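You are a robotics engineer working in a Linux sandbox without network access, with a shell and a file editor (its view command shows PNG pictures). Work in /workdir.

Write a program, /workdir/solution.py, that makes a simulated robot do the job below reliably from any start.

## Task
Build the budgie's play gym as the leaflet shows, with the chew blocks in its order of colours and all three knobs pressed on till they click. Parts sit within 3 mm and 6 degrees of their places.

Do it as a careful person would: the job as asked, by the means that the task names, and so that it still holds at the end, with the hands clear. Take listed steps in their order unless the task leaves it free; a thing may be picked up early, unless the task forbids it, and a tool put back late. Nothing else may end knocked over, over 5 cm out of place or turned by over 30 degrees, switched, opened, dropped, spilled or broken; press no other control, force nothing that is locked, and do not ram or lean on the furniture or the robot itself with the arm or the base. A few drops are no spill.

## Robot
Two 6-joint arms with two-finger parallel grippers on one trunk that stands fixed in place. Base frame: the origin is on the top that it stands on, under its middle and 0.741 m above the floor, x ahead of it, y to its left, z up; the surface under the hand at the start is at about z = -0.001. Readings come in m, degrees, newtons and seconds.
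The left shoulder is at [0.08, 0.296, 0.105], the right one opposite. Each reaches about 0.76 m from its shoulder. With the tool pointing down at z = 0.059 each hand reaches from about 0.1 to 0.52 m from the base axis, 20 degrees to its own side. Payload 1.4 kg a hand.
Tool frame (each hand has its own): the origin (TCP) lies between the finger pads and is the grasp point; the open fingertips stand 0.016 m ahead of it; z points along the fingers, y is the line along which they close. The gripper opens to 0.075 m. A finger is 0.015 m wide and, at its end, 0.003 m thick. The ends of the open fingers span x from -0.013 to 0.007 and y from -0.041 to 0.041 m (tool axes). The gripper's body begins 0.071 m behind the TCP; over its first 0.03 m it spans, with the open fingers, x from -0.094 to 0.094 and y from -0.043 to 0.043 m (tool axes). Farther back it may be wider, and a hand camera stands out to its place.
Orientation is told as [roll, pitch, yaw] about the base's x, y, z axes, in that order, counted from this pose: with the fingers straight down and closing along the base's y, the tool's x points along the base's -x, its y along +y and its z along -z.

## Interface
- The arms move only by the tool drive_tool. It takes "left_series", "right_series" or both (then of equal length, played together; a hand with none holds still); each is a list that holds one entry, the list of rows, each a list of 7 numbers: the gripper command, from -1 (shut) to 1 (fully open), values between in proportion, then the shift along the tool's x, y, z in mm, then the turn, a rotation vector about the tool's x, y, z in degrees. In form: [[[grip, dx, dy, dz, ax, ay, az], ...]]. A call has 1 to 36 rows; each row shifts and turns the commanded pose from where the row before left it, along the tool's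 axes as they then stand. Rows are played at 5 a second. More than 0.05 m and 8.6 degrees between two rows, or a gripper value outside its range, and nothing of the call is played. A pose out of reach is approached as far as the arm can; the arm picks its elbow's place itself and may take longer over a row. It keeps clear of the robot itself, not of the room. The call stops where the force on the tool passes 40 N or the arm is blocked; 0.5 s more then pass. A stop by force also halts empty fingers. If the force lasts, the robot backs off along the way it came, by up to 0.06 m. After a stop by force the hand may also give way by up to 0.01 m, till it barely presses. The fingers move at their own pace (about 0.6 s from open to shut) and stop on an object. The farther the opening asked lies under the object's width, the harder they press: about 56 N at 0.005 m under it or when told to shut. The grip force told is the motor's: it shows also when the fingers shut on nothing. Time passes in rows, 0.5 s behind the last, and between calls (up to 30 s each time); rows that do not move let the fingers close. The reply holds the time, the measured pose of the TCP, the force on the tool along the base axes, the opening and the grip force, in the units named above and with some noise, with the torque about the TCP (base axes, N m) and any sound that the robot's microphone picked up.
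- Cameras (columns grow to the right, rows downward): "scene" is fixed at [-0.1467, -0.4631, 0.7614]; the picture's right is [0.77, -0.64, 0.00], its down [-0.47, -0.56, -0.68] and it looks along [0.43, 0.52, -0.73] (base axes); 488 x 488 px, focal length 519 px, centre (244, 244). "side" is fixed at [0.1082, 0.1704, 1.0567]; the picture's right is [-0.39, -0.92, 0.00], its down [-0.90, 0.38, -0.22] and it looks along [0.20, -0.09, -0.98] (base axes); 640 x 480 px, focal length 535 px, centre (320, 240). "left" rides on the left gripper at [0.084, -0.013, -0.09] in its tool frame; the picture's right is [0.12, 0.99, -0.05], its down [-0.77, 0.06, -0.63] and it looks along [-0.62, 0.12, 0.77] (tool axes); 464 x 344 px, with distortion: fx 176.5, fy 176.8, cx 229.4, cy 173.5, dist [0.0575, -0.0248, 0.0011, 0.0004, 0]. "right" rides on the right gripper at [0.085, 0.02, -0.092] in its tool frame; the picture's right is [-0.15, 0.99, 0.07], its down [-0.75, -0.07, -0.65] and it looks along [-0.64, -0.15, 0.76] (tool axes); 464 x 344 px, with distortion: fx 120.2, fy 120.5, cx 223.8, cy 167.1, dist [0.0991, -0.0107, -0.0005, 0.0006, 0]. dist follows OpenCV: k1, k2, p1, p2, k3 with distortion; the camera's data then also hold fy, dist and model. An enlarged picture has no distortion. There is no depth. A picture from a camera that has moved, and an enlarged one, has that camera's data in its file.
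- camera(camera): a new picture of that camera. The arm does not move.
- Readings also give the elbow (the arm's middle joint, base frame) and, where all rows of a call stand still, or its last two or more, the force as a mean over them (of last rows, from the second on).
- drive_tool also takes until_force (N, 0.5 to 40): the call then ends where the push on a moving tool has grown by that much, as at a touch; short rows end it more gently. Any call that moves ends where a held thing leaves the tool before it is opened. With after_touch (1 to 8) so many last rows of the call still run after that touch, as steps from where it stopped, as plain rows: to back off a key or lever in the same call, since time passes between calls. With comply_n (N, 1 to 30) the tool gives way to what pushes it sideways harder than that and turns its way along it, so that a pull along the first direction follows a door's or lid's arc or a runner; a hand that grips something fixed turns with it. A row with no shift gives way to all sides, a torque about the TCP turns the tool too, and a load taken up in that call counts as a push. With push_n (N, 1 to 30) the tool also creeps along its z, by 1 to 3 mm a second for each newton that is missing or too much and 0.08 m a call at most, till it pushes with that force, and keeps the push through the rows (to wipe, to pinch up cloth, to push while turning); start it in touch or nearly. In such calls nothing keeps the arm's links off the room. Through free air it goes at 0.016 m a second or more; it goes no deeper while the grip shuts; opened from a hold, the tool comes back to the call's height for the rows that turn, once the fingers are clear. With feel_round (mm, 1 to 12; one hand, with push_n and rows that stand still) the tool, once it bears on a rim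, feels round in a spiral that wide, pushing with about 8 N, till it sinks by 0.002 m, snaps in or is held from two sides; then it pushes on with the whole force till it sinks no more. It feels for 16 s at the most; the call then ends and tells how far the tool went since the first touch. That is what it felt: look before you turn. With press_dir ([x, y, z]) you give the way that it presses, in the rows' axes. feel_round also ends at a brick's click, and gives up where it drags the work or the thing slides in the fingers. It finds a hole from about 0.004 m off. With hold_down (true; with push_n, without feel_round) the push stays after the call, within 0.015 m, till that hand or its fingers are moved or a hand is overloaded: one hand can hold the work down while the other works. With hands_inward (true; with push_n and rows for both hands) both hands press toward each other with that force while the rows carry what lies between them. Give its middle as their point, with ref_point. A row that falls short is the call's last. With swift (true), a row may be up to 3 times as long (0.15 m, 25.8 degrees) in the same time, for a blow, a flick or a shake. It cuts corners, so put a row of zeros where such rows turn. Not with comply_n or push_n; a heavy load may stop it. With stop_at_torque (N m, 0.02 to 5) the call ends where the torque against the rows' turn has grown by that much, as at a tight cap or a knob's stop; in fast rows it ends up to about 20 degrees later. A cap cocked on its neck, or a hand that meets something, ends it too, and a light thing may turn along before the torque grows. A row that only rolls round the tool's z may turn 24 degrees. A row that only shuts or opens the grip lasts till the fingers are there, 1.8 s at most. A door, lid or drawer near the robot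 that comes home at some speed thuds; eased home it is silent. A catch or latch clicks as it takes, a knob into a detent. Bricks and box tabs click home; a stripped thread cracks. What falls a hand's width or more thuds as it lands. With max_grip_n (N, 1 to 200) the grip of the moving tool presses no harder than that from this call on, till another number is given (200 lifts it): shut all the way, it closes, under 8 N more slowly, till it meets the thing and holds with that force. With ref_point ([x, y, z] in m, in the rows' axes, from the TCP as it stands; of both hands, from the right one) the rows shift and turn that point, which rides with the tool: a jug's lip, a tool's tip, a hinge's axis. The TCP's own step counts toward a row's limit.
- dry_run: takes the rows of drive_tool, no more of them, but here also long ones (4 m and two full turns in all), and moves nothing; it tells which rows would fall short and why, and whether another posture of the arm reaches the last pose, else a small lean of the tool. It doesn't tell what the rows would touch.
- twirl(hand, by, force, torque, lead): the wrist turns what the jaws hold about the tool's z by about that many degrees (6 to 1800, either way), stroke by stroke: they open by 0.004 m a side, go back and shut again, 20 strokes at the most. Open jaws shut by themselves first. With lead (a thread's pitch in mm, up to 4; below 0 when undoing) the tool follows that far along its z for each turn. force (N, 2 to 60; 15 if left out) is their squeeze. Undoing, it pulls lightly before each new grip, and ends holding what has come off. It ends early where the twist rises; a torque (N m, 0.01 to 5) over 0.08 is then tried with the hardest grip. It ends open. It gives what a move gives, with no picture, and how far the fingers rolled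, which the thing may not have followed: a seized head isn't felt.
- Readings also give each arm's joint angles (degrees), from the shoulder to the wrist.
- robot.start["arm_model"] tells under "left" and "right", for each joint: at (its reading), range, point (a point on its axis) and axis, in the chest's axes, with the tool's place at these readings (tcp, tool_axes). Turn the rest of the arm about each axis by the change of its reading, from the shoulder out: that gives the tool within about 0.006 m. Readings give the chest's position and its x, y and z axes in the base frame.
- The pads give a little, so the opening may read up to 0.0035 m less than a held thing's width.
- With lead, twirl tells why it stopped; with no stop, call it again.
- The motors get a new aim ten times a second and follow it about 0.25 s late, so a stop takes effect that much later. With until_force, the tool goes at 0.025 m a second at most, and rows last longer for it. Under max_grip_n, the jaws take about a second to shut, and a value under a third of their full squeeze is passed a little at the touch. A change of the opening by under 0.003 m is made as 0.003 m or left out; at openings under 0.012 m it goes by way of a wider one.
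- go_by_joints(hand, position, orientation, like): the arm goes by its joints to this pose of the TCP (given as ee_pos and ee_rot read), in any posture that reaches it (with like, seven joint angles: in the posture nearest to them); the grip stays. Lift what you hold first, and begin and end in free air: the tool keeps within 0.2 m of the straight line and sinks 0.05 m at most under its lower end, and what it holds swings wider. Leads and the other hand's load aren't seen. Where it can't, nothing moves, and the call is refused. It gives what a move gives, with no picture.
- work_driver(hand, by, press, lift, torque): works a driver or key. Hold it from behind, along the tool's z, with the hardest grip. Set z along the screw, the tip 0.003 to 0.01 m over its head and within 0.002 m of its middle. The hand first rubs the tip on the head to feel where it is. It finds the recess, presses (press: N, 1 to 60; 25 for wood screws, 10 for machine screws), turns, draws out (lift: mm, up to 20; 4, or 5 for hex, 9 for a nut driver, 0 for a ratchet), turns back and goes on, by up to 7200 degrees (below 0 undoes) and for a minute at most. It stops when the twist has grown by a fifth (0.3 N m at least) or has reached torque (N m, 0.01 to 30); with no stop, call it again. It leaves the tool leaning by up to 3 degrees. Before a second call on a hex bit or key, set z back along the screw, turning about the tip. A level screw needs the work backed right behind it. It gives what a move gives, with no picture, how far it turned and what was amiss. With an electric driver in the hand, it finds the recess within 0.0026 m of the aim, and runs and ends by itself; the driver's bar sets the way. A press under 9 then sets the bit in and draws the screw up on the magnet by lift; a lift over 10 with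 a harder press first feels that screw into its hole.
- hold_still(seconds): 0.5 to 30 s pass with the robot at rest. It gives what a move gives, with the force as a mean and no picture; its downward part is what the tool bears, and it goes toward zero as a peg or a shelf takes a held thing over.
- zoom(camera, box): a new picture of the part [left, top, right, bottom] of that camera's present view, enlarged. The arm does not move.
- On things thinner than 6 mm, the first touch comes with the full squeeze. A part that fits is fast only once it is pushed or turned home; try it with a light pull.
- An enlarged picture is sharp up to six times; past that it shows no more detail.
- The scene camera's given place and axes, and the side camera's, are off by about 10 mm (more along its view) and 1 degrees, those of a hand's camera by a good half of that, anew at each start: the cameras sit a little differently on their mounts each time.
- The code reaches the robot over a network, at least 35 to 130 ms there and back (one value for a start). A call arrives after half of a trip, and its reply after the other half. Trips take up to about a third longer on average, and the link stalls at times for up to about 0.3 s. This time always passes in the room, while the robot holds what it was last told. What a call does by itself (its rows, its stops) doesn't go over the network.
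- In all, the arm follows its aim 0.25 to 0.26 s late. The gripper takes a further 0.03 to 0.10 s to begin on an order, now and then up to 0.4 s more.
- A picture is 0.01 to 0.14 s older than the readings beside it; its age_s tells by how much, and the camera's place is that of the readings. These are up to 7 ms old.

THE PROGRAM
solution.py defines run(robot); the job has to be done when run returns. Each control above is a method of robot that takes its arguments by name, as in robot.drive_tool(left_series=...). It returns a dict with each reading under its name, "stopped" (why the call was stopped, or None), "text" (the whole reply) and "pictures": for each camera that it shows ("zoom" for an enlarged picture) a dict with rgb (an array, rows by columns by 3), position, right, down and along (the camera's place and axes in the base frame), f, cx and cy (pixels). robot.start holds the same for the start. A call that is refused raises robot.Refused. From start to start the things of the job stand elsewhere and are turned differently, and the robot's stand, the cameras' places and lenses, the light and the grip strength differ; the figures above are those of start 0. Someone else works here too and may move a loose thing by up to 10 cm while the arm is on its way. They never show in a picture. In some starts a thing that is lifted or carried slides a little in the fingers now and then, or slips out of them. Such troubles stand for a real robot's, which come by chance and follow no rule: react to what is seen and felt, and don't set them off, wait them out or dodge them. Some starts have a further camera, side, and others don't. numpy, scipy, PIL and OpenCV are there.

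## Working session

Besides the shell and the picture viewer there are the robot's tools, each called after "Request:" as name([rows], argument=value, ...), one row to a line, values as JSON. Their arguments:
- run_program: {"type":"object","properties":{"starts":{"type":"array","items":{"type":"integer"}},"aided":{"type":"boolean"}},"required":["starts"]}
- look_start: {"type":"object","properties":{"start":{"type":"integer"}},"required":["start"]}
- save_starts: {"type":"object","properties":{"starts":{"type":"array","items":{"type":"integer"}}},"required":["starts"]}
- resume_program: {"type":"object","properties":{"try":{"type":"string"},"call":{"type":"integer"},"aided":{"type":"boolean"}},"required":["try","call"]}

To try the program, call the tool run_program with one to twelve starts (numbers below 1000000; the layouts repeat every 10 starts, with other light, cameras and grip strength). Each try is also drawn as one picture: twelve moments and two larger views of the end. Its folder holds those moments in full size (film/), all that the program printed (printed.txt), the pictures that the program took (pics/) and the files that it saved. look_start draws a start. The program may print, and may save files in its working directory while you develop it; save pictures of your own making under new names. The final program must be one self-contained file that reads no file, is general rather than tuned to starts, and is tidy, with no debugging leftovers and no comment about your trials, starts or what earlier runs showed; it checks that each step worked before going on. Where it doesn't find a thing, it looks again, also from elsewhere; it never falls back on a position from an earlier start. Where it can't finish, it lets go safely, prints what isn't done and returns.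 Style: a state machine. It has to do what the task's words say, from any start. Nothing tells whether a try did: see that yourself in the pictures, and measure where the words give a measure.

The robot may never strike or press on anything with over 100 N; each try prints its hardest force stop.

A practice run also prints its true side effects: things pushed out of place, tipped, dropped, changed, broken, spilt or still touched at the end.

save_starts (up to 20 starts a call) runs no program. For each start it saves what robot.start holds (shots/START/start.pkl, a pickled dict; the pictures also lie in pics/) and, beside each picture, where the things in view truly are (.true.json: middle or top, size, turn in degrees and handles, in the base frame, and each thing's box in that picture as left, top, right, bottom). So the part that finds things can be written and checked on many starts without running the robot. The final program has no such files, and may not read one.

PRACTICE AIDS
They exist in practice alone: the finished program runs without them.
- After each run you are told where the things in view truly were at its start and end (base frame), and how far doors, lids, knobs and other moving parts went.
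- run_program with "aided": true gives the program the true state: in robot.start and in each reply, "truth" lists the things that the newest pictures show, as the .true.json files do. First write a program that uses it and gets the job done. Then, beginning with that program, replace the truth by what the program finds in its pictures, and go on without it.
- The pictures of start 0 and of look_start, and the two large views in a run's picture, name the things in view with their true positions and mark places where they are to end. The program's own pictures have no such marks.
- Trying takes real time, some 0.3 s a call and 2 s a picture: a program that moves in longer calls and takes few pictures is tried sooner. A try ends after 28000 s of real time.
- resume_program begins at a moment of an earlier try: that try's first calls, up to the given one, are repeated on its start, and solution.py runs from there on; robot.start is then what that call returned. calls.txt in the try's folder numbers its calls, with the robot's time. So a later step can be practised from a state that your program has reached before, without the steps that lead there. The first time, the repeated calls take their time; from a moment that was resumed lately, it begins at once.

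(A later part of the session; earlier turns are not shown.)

```bash
cd /workdir && cat src/d_rig.py src/e_arm.py src/f_parts.py
```

```text
# ---------------------------------------------------------------- calibration

FIXED_CAMERAS = ("scene", "side")
ARM_ERRORS = np.r_[spread(3, 0.4), spread(1.5, 0.3), np.full(6, 2 * DEG), np.array([0.1, 0.1, 0.1, 1, 1.5, 1]) * DEG,
                   np.array([0.1, 0.1, 0.1, 0.3, 0.5, 0.3]) * DEG]


class Rig:
    """The errors of the arms' readings and of the cameras' places, the table's height and the kit's size,
    as far as sightings of the board tell them."""

    SPREADS = {"left": ARM_ERRORS, "right": ARM_ERRORS, "scene": spread([10, 10, 20], 1), "side": spread([10, 10, 20], 1),
               "stand": [DEG, DEG], "scale": [0.05], "board": [1, 1, 0.008, 10]}

    def __init__(self):
        self.known = {name: np.zeros(len(values)) for name, values in self.SPREADS.items()}
        self.sightings = {}

    @property
    def scale(self):
        return 1 + self.known["scale"][0]

    @property
    def table(self):
        return self.known["board"][2] - 0.003

    @property
    def board(self):
        x, y, _, yaw = self.known["board"]
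        return pose((x, y, self.table), yaw * Z)

    def true_pose(self, camera, told):
        """Where a tool is, given its joints' readings, or a fixed camera, given its stated pose."""
        errors = self.known[camera].reshape(-1, 6)
        if camera in FIXED_CAMERAS:
            return told @ pose(*errors.reshape(2, 3))
        foot, tool, zero, bend, play = errors
        load = weight_torques(camera, told)
        joints = told + zero + bend * load + play * np.tanh(load / 0.03)
        stand = pose(foot[:3], foot[3:] + np.r_[self.known["stand"], 0])
        return stand @ tool_pose(camera, joints) @ pose(tool[:3], tool[3:])

    def readings(self, hand, q, rounds=3):
        """What the joints read when they truly stand at q."""
        told = q
        for _ in range(rounds):
            told = told + wrap(q - joints_for(hand, self.true_pose(hand, told)))
        return told

    def add(self, camera, told, frame, board, covariance, scale, eye):
        """Notes that a board of that scale lay at `board` as seen from the tool or fixed camera at `frame`,
        whose lens sits at `eye`, and fits all errors anew."""
        if not self.sightings:
            self.known["board"] = np.r_[board[:2, 3], 0, np.arctan2(board[1, 0], board[0, 0])]
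        seen = inverse(frame) @ board
        weight = inverse(np.linalg.cholesky(covariance + leeway(0.5, 0.12) ** 2))
        self.sightings.setdefault(camera, []).append((told, seen, weight, scale, eye))
        self.solve()

    def solve(self):
        spreads = np.concatenate(list(self.SPREADS.values()))
        cuts = np.cumsum([len(values) for values in self.SPREADS.values()])[:-1]
        stacks = {camera: [np.array(column) for column in zip(*rows)] for camera, rows in self.sightings.items()}

        def misses(x):
            self.known = dict(zip(self.SPREADS, np.split(x * spreads, cuts)))
            parts = [x]
            for camera, (told, seen, weight, scale, eye) in stacks.items():
                seen = seen.copy()
                seen[:, :3, 3] = eye + (seen[:, :3, 3] - eye) * (self.scale / scale)[:, None]
                miss = twist(seen @ inverse(self.board) @ self.true_pose(camera, told))
                miss = np.einsum("nij,nj->ni", weight, miss)
                parts.append((miss / (1 + (miss ** 2).sum(1, keepdims=True) / 25) ** 0.3).ravel())
            return np.concatenate(parts)

        start = np.concatenate(list(self.known.values())) / spreads
        misses(least_squares(misses, start, x_scale="jac", max_nfev=4).x)


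# ---------------------------------------------------------------- moving an arm

WIDE_OPEN = 0.075
ROW_TIME = 0.2
DRAG_BY_LOAD = np.array([0.13, 0.13, 0.13, 0.3, 0.7, 0.7]) * DEG  # for each newton metre


class Setback(Exception):
    """Something did not go as planned; the state machine takes stock and tries again."""


class Lost(Setback):
    def __init__(self, thing):
        super().__init__(f"the {thing.name} is not where it was")
        self.thing = thing


class Arm:
    """One arm. Its poses and joint angles are true ones, unless they are called readings or commands."""

    def __init__(self, robot, hand, rig):
        self.robot, self.hand, self.rig = robot, hand, rig
        self.note(robot.start)
        self.command, self.adrift, self.opening = self.reading, True, WIDE_OPEN
        self.told_mount = inverse(tool_pose(hand, self.reading)) @ camera_pose(robot.start["pictures"][hand])
        self.mount = self.told_mount
        self.drag, self.sag = np.array([0.3, 0.25, 0.25, 0.65, 0.6, 0.7]) * DEG, np.zeros(6)
        self.held, self.hold, self.first_hold = None, None, None

    def note(self, reply):
        T = pose(reply[f"{self.hand}_ee_pos"])
        T[:3, :3] = Rotation.from_euler("xyz", reply[f"{self.hand}_ee_rot"], degrees=True).as_matrix() * [-1, 1, -1]
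        self.reading, self.width, self.reply = joints_for(self.hand, T), reply[f"{self.hand}_width"], reply

    @property
    def T(self):
        return self.rig.true_pose(self.hand, self.reading)

    @property
    def q(self):
        return joints_for(self.hand, self.T)

    @property
    def clicked(self):
        return any(sound in (self.reply.get("heard") or "") for sound in ("snap", "click"))

    def room(self, q):
        """How far the readings of the tightest joint are from the end of its range."""
        return joint_room(self.rig.readings(self.hand, q, 1))

    def gripper(self, T):
        """The fingers, then the rest of the gripper, with the tool at T."""
        return [Body("gripper", shapes[side], T @ pose(side * self.width / 2 * Y), margin=0.7 * MM)
                for shapes in (FINGERS, SLIDES) for side in (1, -1)] + [Body("gripper", PALM, T, margin=3 * MM)]

    def bodies(self, q=None):
        T, points, axes = arm_chain(self.hand, self.q if q is None else q)
        limbs = [Body("arm", limb, frame_from(points[k], axes[1], unit(points[k + 1] - points[k])), margin=8 * MM)
                 for k, limb in enumerate(LIMBS, 1)]
        motor = Body("arm", WRIST_MOTOR, frame_from(points[4], axes[1], -axes[4]), margin=4 * MM)
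        return self.gripper(T) + limbs + [motor, Body("camera", CAMERA, T @ self.mount)]

    def balls(self, q, width, laden=False):
        """Centres and radii of balls that fill the hand, its load and the forearm, and their distances from the upper arm."""
        T, points, axes = arm_chain(self.hand, q)
        own = np.vstack([HAND_BALLS, [*apply(self.mount, -0.011 * Z), 0.022, 0]])
        if laden and self.held:
            own = np.vstack([own, np.pad(apply(self.hold, self.held.shape.skin), ((0, 0), (0, 2)))])
        centres = apply(T, own[:, :3]) + T[:, None, :3, 1] * (np.reshape(width, (-1, 1)) * own[:, 4])[..., None]
        shoulder, upper = points[:, 1:2], points[:, 2:3] - points[:, 1:2]
        along = np.clip(((centres - shoulder) * upper).sum(-1, keepdims=True) / UPPER_ARM ** 2, 0, 1)
        apart = norm(centres - shoulder - along * upper) - 0.057
        forearm = points[:, 2:3] + np.linspace(0, 1, 6)[:, None] * (points[:, 3:4] - points[:, 2:3])
        wrist = points[:, 4:5] - np.array([[0], [0.04], [0.068]]) * axes[:, 4:5]
        return (np.concatenate([centres, forearm, wrist], 1), np.r_[own[:, 3], np.full(6, 0.05), 0.045, 0.04, 0.04],
                np.pad(apart, ((0, 0), (0, 9)), constant_values=1))

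    def steps(self, path):
        """The tool's shift and turn from each set of joint angles to the next."""
        poses = tool_pose(self.hand, path)
        return twist(inverse(poses[:-1]) @ poses[1:])

    def anchor(self):
        """Commands the pose that is read. Rows count from the commanded pose, and after a halt that isn't known."""
        position, orientation, like = (self.reply[f"{self.hand}_{name}"] for name in ("ee_pos", "ee_rot", "joint angles"))
        with suppress(self.robot.Refused):
            self.note(self.reply)
            reply = self.robot.go_by_joints(hand=self.hand, position=position, orientation=orientation, like=like)
            self.command, self.adrift = self.reading, bool(reply["stopped"])
            self.note(reply)
        log('  anchor',self.adrift,(self.command-self.reading)/DEG)

    def play(self, commands):
        """Sends a row for each set of commanded joint angles, or several where one would be too long."""
        if self.adrift:
            self.anchor()
        stops = np.vstack([self.command, np.clip(commands, JOINT_LOW, JOINT_HIGH)])
        cuts = 1 + (norm(self.steps(stops).reshape(-1, 2, 3)) / [0.047, 8.1 * DEG]).max(1).astype(int)
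        commands = np.vstack([np.linspace(a, b, cut + 1)[1:] for a, b, cut in zip(stops, stops[1:], cuts)])
        rows = np.insert(self.steps(np.vstack([self.command, commands])) / spread(1, 1), 0, 2 * self.opening / WIDE_OPEN - 1, 1)
        for first in range(0, len(rows), 36):
            self.note(self.robot.drive_tool(**{f"{self.hand}_series": [rows[first:first + 36].tolist()]}))
            self.command = commands[:first + 36][-1]
            if self.held:
                self.held.T = self.T @ self.hold
            halt = self.reply["stopped"] or ("out of reach" in self.reply["text"] and "a pose was out of reach")
            if halt:
                log('HALT',[l for l in self.reply['text'].split('\n') if 'reach' in l],self.command/DEG,self.reading/DEG)
                self.command, self.adrift = self.reading, True
            if self.held and self.width < 4 * MM:
                dropped, self.held = self.held, None
                raise Lost(dropped)
            if halt:
                raise Setback(halt)

    def slack(self, readings, ways):
        """How far the commands must lead the readings to overcome the joints' friction."""
        return self.sag + ways * (self.drag + DRAG_BY_LOAD * np.abs(weight_torques(self.hand, readings)))

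    def commands_for(self, path):
        """Commands that take the joints along a path, and the way in which each joint moves last (0 if it stays)."""
        readings = self.rig.readings(self.hand, path)
        turning, way, ways = self.reading, np.zeros(6), []
        for reading in readings:
            way = np.where(np.abs(reading - turning) > 0.1 * DEG, np.sign(reading - turning), way)
            turning = np.where((reading - turning) * way > 0, reading, turning)
            ways.append(way)
        ways = np.array(ways)
        return np.where(ways != 0, readings + self.slack(readings, ways), self.command), way

    def follow(self, path):
        """Moves through free air along a path of joint angles, and learns the joints' friction from where they stop."""
        before = self.reading
        commands, way = self.commands_for(path)
        self.play(np.vstack([commands, commands[-1]]))
        log(None,self.hand,*way,*weight_torques(self.hand,self.reading),*(self.command-self.reading)/DEG,*(self.reading-before)/DEG,*self.slack(self.reading,way)/DEG,*self.reading/DEG)
        miss = (self.command - self.reading - self.slack(self.reading, way)) * (np.abs(self.reading - before) > 1.5 * DEG)
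        miss = np.clip(miss, -0.6 * DEG, 0.6 * DEG)
        self.sag, self.drag = self.sag + 0.15 * miss, np.maximum(self.drag + 0.15 * way * miss, 0)

    def flex(self, turn):
        """Turns the wrist's three joints by small angles. One that already lags far behind its command keeps that lag."""
        turn = np.r_[0, 0, 0, turn]
        way = np.sign(turn) * (np.abs(turn) > 0.07 * DEG)
        lead = way * np.maximum(way * self.slack(self.reading, 0.8 * way), way * (self.command - self.reading))
        self.play(np.tile(np.where(way != 0, self.reading + turn + lead, self.command), (2, 1)))

    def paced(self, path, speed):
        """Picks rows from a fine path so that the tool starts and stops gently. The speed may differ from step to step."""
        steps = self.steps(path)
        marks = np.r_[0, np.cumsum(np.maximum(norm(steps[:, :3]), 0.38 * norm(steps[:, 3:])) / speed + 1e-9)]
        count = int(np.ceil(marks[-1] / ROW_TIME + 1.7))
        strides = np.minimum(np.minimum(np.arange(1, count + 1) / 2, (np.arange(count, 0, -1) - 0.5) / 2.5), 1)
        return np.stack([np.interp(np.cumsum(strides) / strides.sum() * marks[-1], marks, joint) for joint in path.T], 1)

    def line(self, *poses):
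        """A fine path of joint angles from here through the poses."""
        legs = [between(a, b, np.linspace(0, 1, 12)) for a, b in zip((self.T, *poses), poses)]
        return joints_for(self.hand, np.concatenate(legs))

    def glide(self, *poses, speed=0.06):
        self.follow(self.paced(self.line(*poses), speed))

    def lean(self, rest, point, forces, rows=2):
        """Presses with one force after another at a point of the tool, which rests at the commanded joints `rest`."""
        stops = [self.command, *(rest + leaning_on(self.hand, self.q, point, force) for force in forces)]
        self.play(np.vstack([np.linspace(a, b, rows + 1)[1:] for a, b in zip(stops, stops[1:])]))

    def relax(self):
        """Stops pressing on whatever the tool touches."""
        for _ in range(1 + (np.abs(self.command - self.reading).max() > 4 * DEG)):
            self.play(np.linspace(self.command, self.reading + self.sag, 4)[1:])

    def grip(self, opening):
        self.opening = float(np.clip(opening, 0, WIDE_OPEN))
        self.play(self.command[None])


# ---------------------------------------------------------------- the things on the table, and how they can be gripped

UPRIGHT = np.eye(4)
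LEANS = (-33, -22, -11, 0, 10, 20, 30, 38, 45)
STEEP_LEANS = (-60, -45, 53, 62, 75)


@dataclass
class Grip:
    T: np.ndarray  # the tool's pose on the part
    width: float
    cost: float


def pinches(scale, point, across, down, width, depth, leans=LEANS, cants=(0,), cost=0.0):
    """Grips that close along `across` on a point, with the fingertips `depth` farther down than it.
    They lean about the closing line; on a round rod they may also cant about the rod."""
    grips = []
    for lean, cant in itertools.product(np.multiply(leans, DEG), np.multiply(cants, DEG)):
        spare = depth * scale - 6 * abs(np.sin(lean)) - width / 2 * abs(np.sin(cant))
        overlap = np.clip(spare / max(np.cos(lean), 0.5), 3, 15)
        T = frame_from(np.multiply(point, scale * MM), across, down) @ spin(X, cant) @ spin(Y, -lean)
        awkward = cost + 0.8 * (lean - 10 * DEG) ** 2 + 8 * cant ** 2
        grips.append(Grip(T @ pose((-MM, 0, (overlap - 16) * MM)), width * scale * MM, awkward))
    return grips


class Kind:
    """What things of one kind share. Of the ways that it may rest on a level top, the first is the usual one;
    `patch` is the size in square millimetres that its colour shows in a picture, around the point `anchor`,
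    and `mark` is the piece of it that is looked for first."""

    def __init__(self, scale, pieces, patch, symmetries=(UPRIGHT,), rests=(UPRIGHT,), grips=(), anchor=None, mark=None):
        self.shape, self.mark, self.patch = Shape(pieces, scale), Shape(mark or pieces, scale), patch * MM ** 2
        self.symmetries, self.grips = np.array(symmetries), [grip for group in grips for grip in group]
        self.anchor = self.shape.middle if anchor is None else np.multiply(anchor, scale * MM)
        self.rests = [shifted(T, -np.r_[apply(T, self.anchor)[:2], apply(T, self.shape.points)[:, 2].min()]) for T in rests]


def kit(s):
    """The kinds of things by name, at the scale s."""
    lying, over, all_round, ways = spin(X, np.pi / 2), spin(X, np.pi), turns(Z, 24), (1, -1)
    every_lean, high_leans = LEANS + STEEP_LEANS, (-60, -30, -15, 0, 10, 20, 30, 40, 50, 60, 75, 90)

    def knob(radius, height):
        grips = [pinches(s, (0, 0, 0.5 * height), Y, -Z, 2 * radius, 0.5 * height - 3, every_lean),
                 pinches(s, (0, 0, 0.4 * height), Y, Z, 2 * radius, 7, (-45, -30, 40, 50, 60), cost=1)]
        return Kind(s, knob_pieces(radius, height), 3.6 * radius ** 2, all_round, (UPRIGHT, lying, over), grips)

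    return {
        "board": Kind(s, board_pieces(), 36000, anchor=(0, 0, 24)),
        "rack": Kind(s, rack_pieces(), 15000, anchor=(0, -2, 18), mark=rack_pieces()[:1]),
        "leaflet": Kind(1, leaflet_pieces(), 5500, anchor=apply(PAGE, (120.7, 45, 0)), mark=plan_pieces()),
        "ball": Kind(1, ball_pieces(), 3200, all_round, anchor=(0, 0, 35)),
        "ladder side": Kind(s, side_pieces(), 4500, rests=(lying, inverse(lying), UPRIGHT), anchor=(10, 0, 32), grips=[
            *(pinches(s, (33, 0, 66), way * Y, -Z, 9.8, 10, every_lean) for way in ways),
            *(pinches(s, (35.9, 0, 76), way * X, -Z, 35.8, 12, every_lean, cost=0.3) for way in ways)]),
        "rung": Kind(s, rung_pieces(), 900, products(all_round, turns(Y, 2)), (lying,), [
            pinches(s, (0, 0, -z), X, -Y, 14, 5.5, cost=z / 40) for z in (2, 7, 12)]),
        "chew post": Kind(s, post_pieces(116.5, 34), 1300, all_round, (lying,), [
            *(pinches(s, (0, 0, z), Y, -Z, 10, 14, high_leans, cost=z / 100) for z in (65, 85, 103)),
            pinches(s, (0, 0, 70), Y, -Z, 10, 8, (-75, -60, 60, 75), cost=1.5)]),
        "swing post": Kind(s, post_pieces(192, 170), 3000, all_round, (lying,), [
            *(pinches(s, (0, 0, z), Y, -Z, 18, 14, high_leans, cost=z / 100) for z in (100, 120, 140, 158)),
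            pinches(s, (0, 0, 110), Y, -Z, 18, 8, (-75, -60, 60, 75, 90), cost=2)]),
        "cup": Kind(s, cup_pieces(), 1100, all_round, (UPRIGHT, lying, over), [
            pinches(s, (0, 0, 27), Y, -Z, 44, 11, every_lean), pinches(s, (0, 0, 10), Y, Z, 44, 11, every_lean, cost=1)]),
        "block": Kind(s, pierced_pieces(0, 30, 18), 1000, products(turns(Z, 4), turns(X, 2)), (UPRIGHT, lying), [
            pinches(s, (0, 0, 3), Y, -Z, 30, 9, every_lean)]),
        "purple knob": knob(10, 20.5),
        "red knob": knob(12, 24),
        "beam": Kind(s, beam_pieces(), 2300, products(turns(Z, 2), turns(X, 2)), (UPRIGHT, lying), [
            pinches(s, (x, 0, 0), Y, -Z, 12, 5, cants=(-18, -9, 0, 9, 18), cost=abs(x) / 15) for x in (0, 25)]),
        "swing": Kind(s, swing_pieces(), 1100, rests=(spin(X, -86.5 * DEG), spin(X, 87.4 * DEG)), anchor=(0, 0, 0), grips=[
            pinches(s, (x, 0, 0), way * Z, face * Y, 14, 5.5, (-20, 0, 15, 30), (-22, 0, 22), abs(x) / 60)
            for way in ways for face in ways for x in (-20, 0, 20)])}


class Thing(Body):
    """A thing of the job. Its pose is None while it is not found; `base` is the board or rack that carries it,
    and `seat` tells how it sits there."""

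    def __init__(self, name, colour):
        super().__init__(name, None, colour=colour)
        self.kind, self.base, self.seat = None, None, None

    @property
    def deviation(self):
        return offset(self.seat.relative(), self.seat.mean, self.shape.middle)

    @property
    def in_place(self):
        return norm(self.deviation[:3]) < 3 * MM and norm(self.deviation[3:]) < 6 * DEG


# How loosely a part sits where it belongs.
PLAY = {"ladder side": leeway(0.4, (1.5, 0.2, 0.3)), "rung": leeway((0.6, 0.6, 2), 0.7), "block": leeway(0.5, (0.5, 0.5, 6)),
        "beam": leeway((1.5, 1.5, 0.5), (2, 0.3, 1)), "swing": leeway((3, 1, 0.7), (2, 0.5, 0.7), pose(HOOK_SEAT * MM * Z))}
SNUG = leeway((0.3, 0.3, 0.5), 0.6)
BLOCK_COLOURS = ("blue", "orange", "green", "pink")
THINGS = ([("board", "wood"), ("rack", "rack"), ("leaflet", None), ("ball", "lime")]
          + [("ladder side", "green")] * 2 + [("rung", "wood")] * 3 + [("swing post", "wood")] * 2 + [("red knob", "red")] * 2
          + [("block", colour) for colour in BLOCK_COLOURS]
          + [("chew post", "wood"), ("beam", "wood"), ("cup", "white"), ("purple knob", "purple"), ("swing", "yellow")])
```

```bash
cd /workdir && cat src/g_space.py src/h_eyes.py
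```

```text
# ---------------------------------------------------------------- what stands where, and the ways between

UNSEEN = [Body("unseen", Shape([box_piece((x, 1000), (-1000, 1000), (-50, z))]), UPRIGHT)
          for x, z in ((-100, 70), (290, 115), (370, 215), (500, 290))]
FIXTURES = [Body("pole", POLE, UPRIGHT, margin=3 * MM)] + [Body("foot", ARM_FOOT, pose(ARM_BASE[hand])) for hand in HANDS]
JOINT_REACH = np.array([0.35, 0.35, 0.3, 0.22, 0.18, 0.1])
RESTS = [(bearing, *reach) for bearing in (30, 50, 70) for reach in ((0.18, 0.3, 42), (0.18, 0.22, 25), (0.28, 0.24, 25))]


def posture(hand, bearing, radius, height, lean):
    """Joint angles for a tool that leans outward; the bearing counts away from the other arm."""
    base = pose(ARM_BASE[hand] * [1, 1, 0], np.sign(ARM_BASE[hand][1]) * bearing * DEG * Z)
    return joints_for(hand, base @ pose((radius, 0, height), (180 - lean) * DEG * Y))


def clearance(centres, obstacles, radii=0.0):
    """The gap between each ball or point and the nearest obstacle, up to 4 cm."""
    flat, radii = centres.reshape(-1, 3).T.copy(), np.broadcast_to(radii, centres.shape[:-1]).ravel()
    gaps, low, high = np.full(len(radii), 0.04), (flat - radii).min(1), (flat + radii).max(1)
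    for body in obstacles:
        shape, middle = body.shape, body.middle
        if norm(np.clip(middle, low, high) - middle) < shape.radius + 0.05:
            local = body.T[:3, :3].T @ (flat - middle[:, None])
            near = np.flatnonzero((np.abs(local) - (shape.high - shape.middle + body.margin)[:, None]).max(0) - radii < gaps)
            if len(near):
                gaps[near] = np.minimum(gaps[near], shape.distance(local[:, near].T + shape.middle) - body.margin - radii[near])
    return gaps.reshape(centres.shape[:-1])


class World:
    def __init__(self, rig, arms):
        self.rig, self.arms = rig, arms
        self.things = [Thing(name, colour) for name, colour in THINGS]
        self.board, self.rack, self.leaflet, self.ball, *self.parts = self.things
        self.rest = {hand: posture(hand, *RESTS[0]) for hand in HANDS}
        self.rescale()

    def rescale(self):
        """Gives the things the kit's size as now known."""
        kinds, self.scale = kit(self.rig.scale), self.rig.scale
        for thing in self.things:
            if thing is not self.leaflet or thing.T is None:
                thing.kind, thing.shape = kinds[thing.name], kinds[thing.name].shape

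    def on(self, base, *place):
        """The pose at a place on the board or rack, given in the kit's nominal millimetres."""
        return base.T @ pose(np.multiply(place, self.scale * MM))

    def named(self, name):
        return [part for part in self.parts if part.name == name]

    def riders(self, base):
        return [part for part in self.parts if part.base is base]

    def put(self, thing, T):
        """Gives a thing a new pose, or None if it is lost, and takes along all that it carries."""
        thing.T = T
        for part in self.parts:
            if part.seat and part.seat.parent is thing:
                self.put(part, None if T is None else T @ part.seat.mean)

    def standing(self, but=()):
        """The things that are found and not in a hand."""
        away = [*but, *(arm.held for arm in self.arms.values())]
        return [thing for thing in self.things if thing.T is not None and thing not in away]

    def other(self, arm):
        return next(other for other in self.arms.values() if other is not arm)

    def obstacles(self, but=()):
        return self.standing(but) + FIXTURES + (UNSEEN if self.rack.T is None or self.leaflet.T is None else [])

    def gaps(self, arm, q, width, obstacles, laden=False):
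        """For each set of joint angles, the hand's distance from the nearest obstacle and its height over the table."""
        centres, radii, apart = arm.balls(q, width, laden)
        from_foot = norm(centres - ARM_BASE[arm.hand] - 0.02 * Z) - 0.08
        gaps = np.minimum(np.minimum(apart, from_foot) - radii, clearance(centres, obstacles, radii))
        return gaps.min(1), (centres[..., 2] - radii).min(1) - self.rig.table

    def travel(self, arm, goal):
        """Takes an arm to the goal's joint angles, the more slowly the nearer it passes to things."""
        if norm((arm.q - goal) * JOINT_REACH) > 0.012:
            route = Route(self, arm, goal)
            path = route.plan()
            arm.follow(arm.paced(path, np.clip(0.04 + 6 * route.gaps(path[1:]).min(0), 0.05, 0.2)))

    def park(self, arm):
        self.travel(arm, self.rest[arm.hand])

    def go(self, arm, goal):
        self.park(self.other(arm))
        self.travel(arm, goal)


class Route:
    """A way for an arm that keeps clear of everything, the more so away from its ends."""

    def __init__(self, world, arm, goal):
        self.world, self.arm, self.obstacles = world, arm, world.obstacles() + world.other(arm).bodies()
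        self.ends, self.care = np.array([arm.q, goal]), 1.0
        self.end_gaps, self.least_room = self.gaps(self.ends), min(1.5 * DEG, *arm.room(self.ends) - 0.2 * DEG)

    def gaps(self, q):
        return np.array(self.world.gaps(self.arm, q, self.arm.width, self.obstacles, True))

    def stretch(self, start, end):
        """As much of the straight way between two sets of joint angles as is clear, and whether that is all of it."""
        q = np.linspace(start, end, 3 + int(norm((end - start) * JOINT_REACH) / 0.006))
        away = norm((q[:, None] - self.ends) * JOINT_REACH)
        needed = (self.end_gaps[:, None] - 1.5 * MM + self.care * (0.25 * self.care * away + 2 * away ** 2)).min(2)
        clear = (self.gaps(q) >= np.minimum(needed, self.care ** 0.4 * np.array([[0.025], [0.08]]))).all(0)
        clear = np.logical_and.accumulate((clear & (self.arm.room(q) > self.least_room))[1:])
        return q[:1 + clear.sum()], clear[-1]

    def explore(self):
        """Grows branches from both ends, mostly upward, till two of them meet."""
        trees = [[end[None]] for end in self.ends]
        for step in range(400):
            side, width = step % 2, CHANCE.uniform(0.15, 1.2) ** 2
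            centre = trees[side][CHANCE.integers(len(trees[side]))][-1]
            aim = centre + width * (CHANCE.normal(size=6) * 14 - [0, 14, 3, 0, 0, 0]) * DEG
            for tree in (trees[side], trees[1 - side]):
                branch = tree[norm((np.array([branch[-1] for branch in tree]) - aim) * JOINT_REACH).argmin()]
                shoot, whole = self.stretch(branch[-1], aim)
                if not whole and len(shoot) < 4:
                    break
                tree.append(np.vstack([branch, shoot[1:None if whole else -2]]))
                aim = tree[-1][-1]
            else:
                if whole:
                    return np.vstack([trees[0][-1], trees[1][-1][::-1]])
        return None

    def plan(self):
        """A fine path of joint angles from one end to the other."""
        for self.care in (1.0, 0.45, 0.12):
            path, whole = self.stretch(*self.ends)
            if whole:
                return path
            if (path := self.explore()) is not None:
                for _ in range(60):
                    first, last = np.sort(CHANCE.integers(-2, len(path) + 2, 2)).clip(0, len(path) - 1)
                    short_cut, whole = self.stretch(path[first], path[last])
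                    path = np.vstack([path[:first], short_cut, path[last + 1:]]) if whole and last > first + 3 else path
                return path
        raise Setback("there is no clear way for the arm")


# ---------------------------------------------------------------- finding things

CUBE = corners((-1, 1), (-1, 1), (-1, 1))
FOUND = 0.62  # the share of its outline that a thing must show
STEEP = 0.48  # the sine of the flattest line of sight along which a part is looked for
FOUND_BY_NAME = {"board": 0.76, "rack": 0.4, "leaflet": 0.7}
# Where each of the two steps with blocks shows its lower and its upper block on the page: in its list and in its picture.
PRINTED_BLOCKS = ((((191, 260), (185.5, 225.5)), ((163.5, 260), (185.5, 238))),
                  (((-132.5, 172), (-138, 140.5)), ((-160, 172), (-138, 152.5))))


def within_reach(points):
    return (points[..., 0] > -0.06) & (np.hypot(points[..., 0] - 0.06, np.abs(points[..., 1]) - 0.3) < 0.7)


class Eyes:
    def __init__(self, robot, world):
        self.robot, self.world, self.rig, self.arms = robot, world, world.rig, world.arms
        self.lenses = robot.start["pictures"]
        self.fixed = [camera for camera in FIXED_CAMERAS if camera in self.lenses]
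        self.frames = {camera: Frame(None) for camera in self.lenses}
        self.rack_known, self.page_size = False, 1.0

    def fixed_pose(self, camera):
        return self.rig.true_pose(camera, camera_pose(self.lenses[camera]))

    def raw_pixels(self, camera, seen):
        """Where points, given in a camera's frame, lie in its plain picture, from 0 to 1."""
        lens = self.lenses[camera]
        flat = seen[..., :2] / np.maximum(seen[..., 2:], norm(seen[..., :2])[..., None] / 2.2)
        k1, k2 = lens.get("dist", (0, 0))[:2]
        square = (flat ** 2).sum(-1, keepdims=True)
        return (flat * np.maximum(1 + k1 * square + k2 * square ** 2, 0.85) * lens["f"] + [lens["cx"], lens["cy"]]) / lens["rgb"].shape[1::-1]

    def snap(self, camera, points=None, pad=0.0):
        """A new picture, enlarged to the points with so much room around them."""
        frame, arm, size = self.frames[camera], self.arms.get(camera), self.lenses[camera]["rgb"].shape[1::-1]
        frame.T, mount = (arm.T, arm.mount) if arm else (self.fixed_pose(camera), UPRIGHT)
        middle, half = np.full(2, 0.5), 0.5
        if points is not None:
            around = (np.reshape(points, (-1, 1, 3)) + pad * unit(CUBE)).reshape(-1, 3)
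            pixels = np.clip(self.raw_pixels(camera, apply(inverse(frame.T @ mount), around)), 0, 1)
            half = max(np.ptp(pixels, axis=0).max() / 2, 1 / 12)
            middle = np.clip((pixels.min(0) + pixels.max(0)) / 2, half, 1 - half)
        box = np.rint(np.r_[(middle - half) * size, (middle + half) * size]).astype(int)
        picture = self.robot.zoom(camera=camera, box=box.tolist())["pictures"]["zoom"]
        if arm:
            arm.reading = joints_for(camera, camera_pose(picture) @ inverse(arm.told_mount))
            frame.T = arm.T
        blockers = [body for other in self.arms.values() for body in (other.gripper(other.T) if other is arm else other.bodies())]
        return View(picture, frame, mount, blockers + FIXTURES)

    def sighting_poses(self, arm, points, normal=Z, count=1500):
        """Free postures of an arm, and how well its camera would see each point of a surface from each."""
        low, high = np.array([[-100, -45, 55, 30, -35, -80], [100, 45, 150, 84, 35, 80]]) * DEG
        q = CHANCE.uniform(low, high, (8 * count, 6))
        T = tool_pose(arm.hand, q)
        q = q[(T[:, 2, 2] < -0.7) & (T[:, 2, 3] > 0.09) & (T[:, 2, 3] < 0.32) & (T[:, 0, 3] > 0.03) & (np.abs(T[:, 1, 3]) < 0.5)][:count]
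        cameras = tool_pose(arm.hand, q) @ arm.mount
        seen = apply(inverse(cameras), points)
        shown = (np.abs(self.raw_pixels(arm.hand, seen) - 0.5) < 0.44).all(-1) & (seen[..., 1] < 0.02 * seen[..., 2])
        sight = shown * np.minimum(0.36 / norm(seen), 1) ** 2 * np.clip(unit(cameras[:, None, :3, 3] - points) @ normal / 0.65, 0, 1) ** 2
        useful = np.argsort(-sight.sum(1))[:count // 2]
        gaps, heights = self.world.gaps(arm, q[useful], arm.width, self.world.obstacles(), True)
        free = useful[(gaps > 0.035) & (heights > 0.08)]
        return q[free], sight[free]

    def face(self, points, weights=None, normal=Z):
        """Takes a hand's camera to where it sees most of the points, and returns that camera."""
        weights, offers = np.ones(len(points)) if weights is None else weights, []
        for arm in [arm for arm in self.arms.values() if not arm.held]:
            postures, sight = self.sighting_poses(arm, points, normal)
            ease = 1 / (1 + 0.3 * norm((postures - arm.q) * JOINT_REACH))
            for i in np.argsort(-sight @ weights * ease)[:60:5]:
                eye = (tool_pose(arm.hand, postures[i]) @ arm.mount)[:3, 3]
                hidden = hidden_by(self.world.standing() + FIXTURES, eye, points + 0.01 * unit(eye - points))
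                offers.append((sight[i] * ~hidden @ weights * ease[i], arm, postures[i]))
        if not offers:
            raise Setback("no hand's camera can get a view")
        _, arm, q = max(offers, key=lambda offer: offer[0])
        self.world.go(arm, q)
        return arm.hand

    def spots(self, view, thing, on_board):
        """Places where the picture shows a patch of the thing's colour and size that nothing known accounts for."""
        mask, eye, board = view.mask(thing.colour or "wood").copy(), view.T[:3, 3], self.world.board
        rows, columns = mask.nonzero()
        height = apply(thing.kind.rests[0], thing.kind.anchor)[2]
        ground = view.on_level(np.c_[columns, rows], self.rig.table + min(height, 0.02))
        known = self.world.standing([thing] if thing.colour in ("wood", "rack", None) else [thing, board])
        taken = ~within_reach(ground) | (ground[:, 0] < (0.3 if thing is self.world.leaflet else -1))
        taken[~taken] = hidden_by(known + view.blockers, eye, ground[~taken], extra=5 * MM)
        mask[rows[taken], columns[taken]] = 0
        _, _, stats, middles = cv2.connectedComponentsWithStats(cv2.morphologyEx(mask, cv2.MORPH_CLOSE, np.ones((3, 3), np.uint8)))
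        areas, places = stats[1:, cv2.CC_STAT_AREA], view.on_level(middles[1:], self.rig.table + height)
        sizes = np.log(areas * (apply(inverse(view.T), places)[:, 2] / view.f) ** 2 * (unit(places - eye) @ view.T[:3, 2]) / thing.kind.patch)
        likely = (sizes > -1.9) & (sizes < 1.3) & (areas > 8) & (unit(eye - places)[:, 2] > STEEP * (thing in self.world.parts))
        for i in [i for i in np.argsort(np.abs(sizes)) if likely[i]][:6]:
            raised = view.on_level(middles[1 + i], self.rig.table + board.shape.high[2] + height) - height * Z
            if on_board and board.shape.distance(apply(inverse(board.T), raised)) < 4 * MM:
                yield raised
            yield places[i] - height * Z

    def identify(self, camera, thing, spot, rests):
        """Fits the thing in every turn near a spot. It stays in the best, if that is good enough."""
        view = self.snap(camera, spot, norm(thing.kind.mark.points - thing.kind.anchor).max() + 0.03)
        ray, unsure = unit(spot - view.T[:3, 3]), 1 if self.rig.sightings else 8
        yaws = [-0.5, -0.25, 0, 0.25, 0.5] if thing is self.world.leaflet else np.arange(12) * 30 * DEG
        others, best = self.world.standing(), (-1, None)
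        mark = Body("mark", thing.kind.mark, UPRIGHT, thing.colour or "wood")
        for rest in rests:
            level = inverse(rest) @ pose(apply(rest, thing.kind.anchor))
            sway = (unsure ** 0.5 / 2,) * 2
            wide, close = leeway(np.r_[1, 1, 0] * (2 + 130 * mark.shape.radius), (*sway, 11), level), leeway(3, (*sway, 3), level)
            turned = [pose(spot, yaw * Z) @ rest for yaw in yaws]
            for starts in (turned[:6], turned[-6:], None):
                if starts is None:
                    middle = apply(best[1], thing.shape.middle)
                    starts = [pose(middle, np.pi * Z) @ shifted(best[1], -middle)]
                search([(view, mark)], mark, starts, wide / (1 if len(starts) > 1 else 3), others, depth=3 * unsure * MM * ray)
                close[:3, 2] = 4 * unsure * MM * ray @ mark.T[:3, :3]
                share = Fit([(view, mark)], [Link(mark, close)], others).share(mark) * min(outline(view, mark, others).shown / 0.65, 1)
                best = max(best, (share, mark.T), key=lambda entry: entry[0])
                if best[0] > 0.85:
                    break
        thing.T = best[1] if best[0] > FOUND_BY_NAME.get(thing.name, FOUND) else None
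        if thing.T is not None and any(other.name == thing.name and other.colour == thing.colour
                                       and norm(other.middle - thing.middle) < 0.016 for other in others):
            thing.T = None
        if thing.T is not None and thing is self.world.rack:
            self.take_in_rack(self.snap(camera, [thing.middle, thing.middle + 0.1 * Z], 0.14))
        elif thing.T is not None and thing is self.world.leaflet:
            self.take_in_leaflet(self.snap(camera, thing.box))
        self.world.put(thing, thing.T)
        return thing.T is not None

    def take_in_leaflet(self, view):
        """Finds the sheet's size, and makes sure that it stands where one of its pictures was found."""
        leaflet, others, eye, best = self.world.leaflet, self.world.standing(), view.T[:3, 3], (0.6, None, 1.0)
        found, room = levelled(leaflet.T, self.rig.table), leeway((2, 2, 1), (0.3, 0.3, 3), pose(leaflet.kind.anchor))
        ray = apply(leaflet.T, leaflet.kind.anchor) - eye
        for size in np.arange(0.9, 1.11, 0.02) if -unit(ray) @ (found @ PAGE)[:3, 2] > 0.35 else ():
            leaflet.shape, anchor = Shape(leaflet_pieces(), size), apply(found, size * leaflet.kind.anchor)
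            on_ray = eye + ray * (anchor[2] - eye[2]) / ray[2]
            search([(view, leaflet)], leaflet, [shifted(found, on_ray - anchor)], room, others, 200)
            share = Fit([(view, leaflet)], [Link(leaflet, 2 * room)], others, (0.2, 0.1, 0)).share(leaflet)
            best = max(best, (share, leaflet.T, size), key=lambda entry: entry[0])
        _, leaflet.T, self.page_size = best
        leaflet.shape = Shape(leaflet_pieces(), self.page_size)

    def read_step(self, places):
        """How well each pair of colours, lower by upper, matches the four blocks printed in one step of the leaflet."""
        leaflet, (u, v) = self.world.leaflet, np.rint(np.mean(places, (0, 1))) - 45
        page = apply(leaflet.T, apply(PAGE, corners(u + np.arange(91), v + np.arange(91), [0])) * self.page_size * MM).reshape(91, 91, 3)
        view = self.snap(self.face(page[15::30, 15::30].reshape(-1, 3), normal=(leaflet.T @ PAGE)[:3, 2]), page[::90, ::90])
        masks = np.array([cv2.blur(sample(view.mask(colour), view.project(page)).astype(float), (9, 9)) for colour in BLOCK_COLOURS])
        lower, upper = (np.prod([masks[:, i - 20:i + 21, j - 20:j + 21] + 0.05 for i, j in np.rint(np.subtract(pair, (u, v))).astype(int)], 0)
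                        for pair in places)
        return (lower[:, None] * upper).max((2, 3)) ** 0.25

    def read_order(self):
        """The blocks' colours from the bottom up."""
        orders, scores = np.array(list(itertools.permutations(range(4)))), 0
        for _ in range(5):
            first, second = (self.read_step(places) for places in PRINTED_BLOCKS)
            scores += first[orders[:, 0], orders[:, 1]] + second[orders[:, 2], orders[:, 3]]
            log('READ',np.sort(first.ravel())[-2:],np.sort(second.ravel())[-2:],np.sort(scores)[-2:])
            if np.diff(np.sort(scores))[-1] > 0.18:
                return [BLOCK_COLOURS[i] for i in orders[scores.argmax()]]
        raise Setback("the leaflet's order of colours could not be read")

    def scan(self, camera, wanted, thorough=False):
        """Looks for the wanted things in one camera's present view, and returns that view."""
        view, absent = self.snap(camera), set()
        for thing in wanted:
            if thing.T is None and (thing.name, thing.colour) not in absent:
                spots = self.spots(view, thing, thorough and thing in self.world.parts)
                if not any(self.identify(camera, thing, spot, thing.kind.rests[:None if thorough else 1]) for spot in spots):
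                    absent.add((thing.name, thing.colour))
        return view

    def find(self, wanted, near=None, thorough=False, looks=12):
        """Looks with the fixed cameras, then with the hands' from ever new places, till all wanted things are found."""
        grid = corners(np.arange(0, 0.75, 0.05), np.arange(-0.8, 0.7, 0.05), [self.rig.table + 0.02])
        grid = grid[within_reach(grid)]
        hope = np.exp(-norm(grid - (0.3 * X if near is None else near)) / (0.5 if near is None else 0.1))
        fixed = [camera for camera in self.fixed if camera in self.rig.sightings or not self.rig.sightings]
        for look in range(-len(fixed), looks):
            if all(thing.T is not None for thing in wanted):
                break
            view = self.scan(fixed[look] if look < 0 else self.face(grid, hope), [*wanted, self.world.ball], thorough or look > 5)
            seen = view.inside(view.project(grid), 15) & ~hidden_by(view.blockers + self.world.standing(), view.T[:3, 3], grid, extra=0.015)
            hope[seen] *= np.interp(unit(view.T[:3, 3] - grid[seen])[:, 2], (STEEP - 0.05, STEEP + 0.15), (0.9, 0.1))
        return all(thing.T is not None for thing in wanted)

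    def take_in_rack(self, view):
        """Finds which way round the rack stands and, the first time, which post is in which of its holes."""
        world, rack = self.world, self.world.rack
        loads = [{part: part.seat.mean for part in world.riders(rack)}]
        if not self.rack_known:
            sides, tall, short = world.named("ladder side"), world.named("swing post"), world.named("chew post")
            seats = [pose(np.multiply(place, world.scale * MM)) for place in RACK_SLOTS + RACK_HOLES]
            loads = [dict(zip(sides + tall[:hole] + short + tall[hole:], seats)) for hole in range(3)]
        best = (FOUND, None, {})
        for rack.T, load in itertools.product(rack.T @ turns(Z, 4), loads):
            for part, seat in load.items():
                part.T = rack.T @ seat
            links = [Link(rack, leeway(4, (0.5, 0.5, 2)))] + [Link(part, leeway((0.8, 0.8, 0.3), 0.4), rack) for part in load]
            fit = Fit([(view, body) for body in (rack, *load)], links, world.standing(), (1.5, 0.5, 0))
            shares = [fit.share(body) for body in (rack, *load)]
            best = max(best, (0.7 * np.mean(shares) + 0.3 * min(shares), rack.T, load), key=lambda entry: entry[0])
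        for part in loads[0]:
            part.T = None
        for part, seat in best[2].items():
            part.base, part.seat, self.rack_known = rack, Link(part, leeway((1.5, 1.5, 0.5), 1), rack, seat), True
        world.put(rack, best[1])

    def choose_rest(self, arm):
        """Picks the resting posture in which an arm hides least of the gym from the fixed cameras."""
        board, q = self.world.board, np.array([posture(arm.hand, *rest) for rest in RESTS])
        points = apply(board.T, corners((-0.1, 0, 0.1), (-0.07, 0, 0.07), (0.03, 0.12)))
        hidden = [np.mean([hidden_by(arm.bodies(rest), self.fixed_pose(camera)[:3, 3], points) for camera in self.fixed]) for rest in q]
        cramped = self.world.gaps(arm, q, WIDE_OPEN, self.world.obstacles())[0] < 0.035
        self.world.rest[arm.hand] = q[np.argmin(hidden + 2 * cramped + 0.01 * np.arange(len(q)))]

    def calibrate_mount(self, arm):
        """Finds where the camera sits on the hand from how it sees the fingers."""
        camera, pairs = Frame(arm.told_mount), []
        for opening in (0.016, 0.04, WIDE_OPEN):
            arm.grip(opening)
            reach = arm.width / 2 + 0.025
            view = self.snap(arm.hand, apply(arm.T, corners((-0.03, 0.015), (-reach, reach), (-0.035, 0.03))))
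            view.frame, view.mount, view.blockers = camera, UPRIGHT, arm.gripper(UPRIGHT)
            pairs += [(view, finger) for finger in view.blockers[:2]]
        search(pairs, camera, [camera.T], leeway(6, 0))
        fit = Fit(pairs, [Link(camera, leeway(30, 0.5), mean=arm.told_mount)], stages=(0.06, 0.03, 0.015, 0.005, 0))
        good = np.mean([fit.share(finger) for _, finger in pairs]) > FOUND
        arm.mount = camera.T if good else arm.mount
        return good

    def sight_board(self, camera):
        """Measures the board from where a camera now is, for the calibration."""
        board, arm = self.world.board, self.arms.get(camera)
        expected, view = board.T, self.snap(camera, board.box, 0.02 if camera in self.rig.sightings else 0.06)
        swings = [UPRIGHT, *(pose(turn=T[:3, 0] * 5 * DEG) for T in turns(Z, 6) if arm and camera not in self.rig.sightings)]
        starts = view.T @ np.array(swings) @ inverse(view.mount)
        search([(view, board)], view.frame, starts, leeway((8, 8, 14), (1.7, 1.7, 3) if arm else 1.2, view.mount), self.world.standing(), 1000)
        if arm:
            view.blockers += arm.gripper(view.frame.T)
        fit = Fit([(view, board)], [Link(board, leeway(30, 10))], self.world.standing(), (0.2, 0.1, 0.05, 0.02, 0))
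        good = fit.share(board) > FOUND_BY_NAME["board"] and fit.doubt(board, board.shape.middle) < (2 if arm else 4) * MM
        if good:
            told = arm.reading if arm else camera_pose(self.lenses[camera])
            self.rig.add(camera, told, view.frame.T, board.T, fit.covariance, self.world.scale, view.mount[:3, 3])
        board.T = expected
        for thing in self.world.standing() if good else ():
            thing.T = self.rig.board @ inverse(expected) @ thing.T

    def calibrate_arm(self, arm, count):
        """Sights the board from postures that differ as much as they can."""
        board = self.world.board
        postures, sight = self.sighting_poses(arm, (board.box[1::2] + board.middle) / 2, count=3000)
        postures = postures[np.argsort(-sight.sum(1))[:max(len(postures) // 3, 20)]]
        visited = [told for told, *_ in self.rig.sightings.get(arm.hand, [])] + [arm.q]
        chosen = []
        for _ in range(count):
            chosen.append(postures[norm(postures[:, None] - np.array(visited + chosen)).min(1).argmax()])
        while chosen:
            self.world.go(arm, chosen.pop(norm((np.array(chosen) - arm.q) * JOINT_REACH).argmin()))
            self.sight_board(arm.hand)
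```

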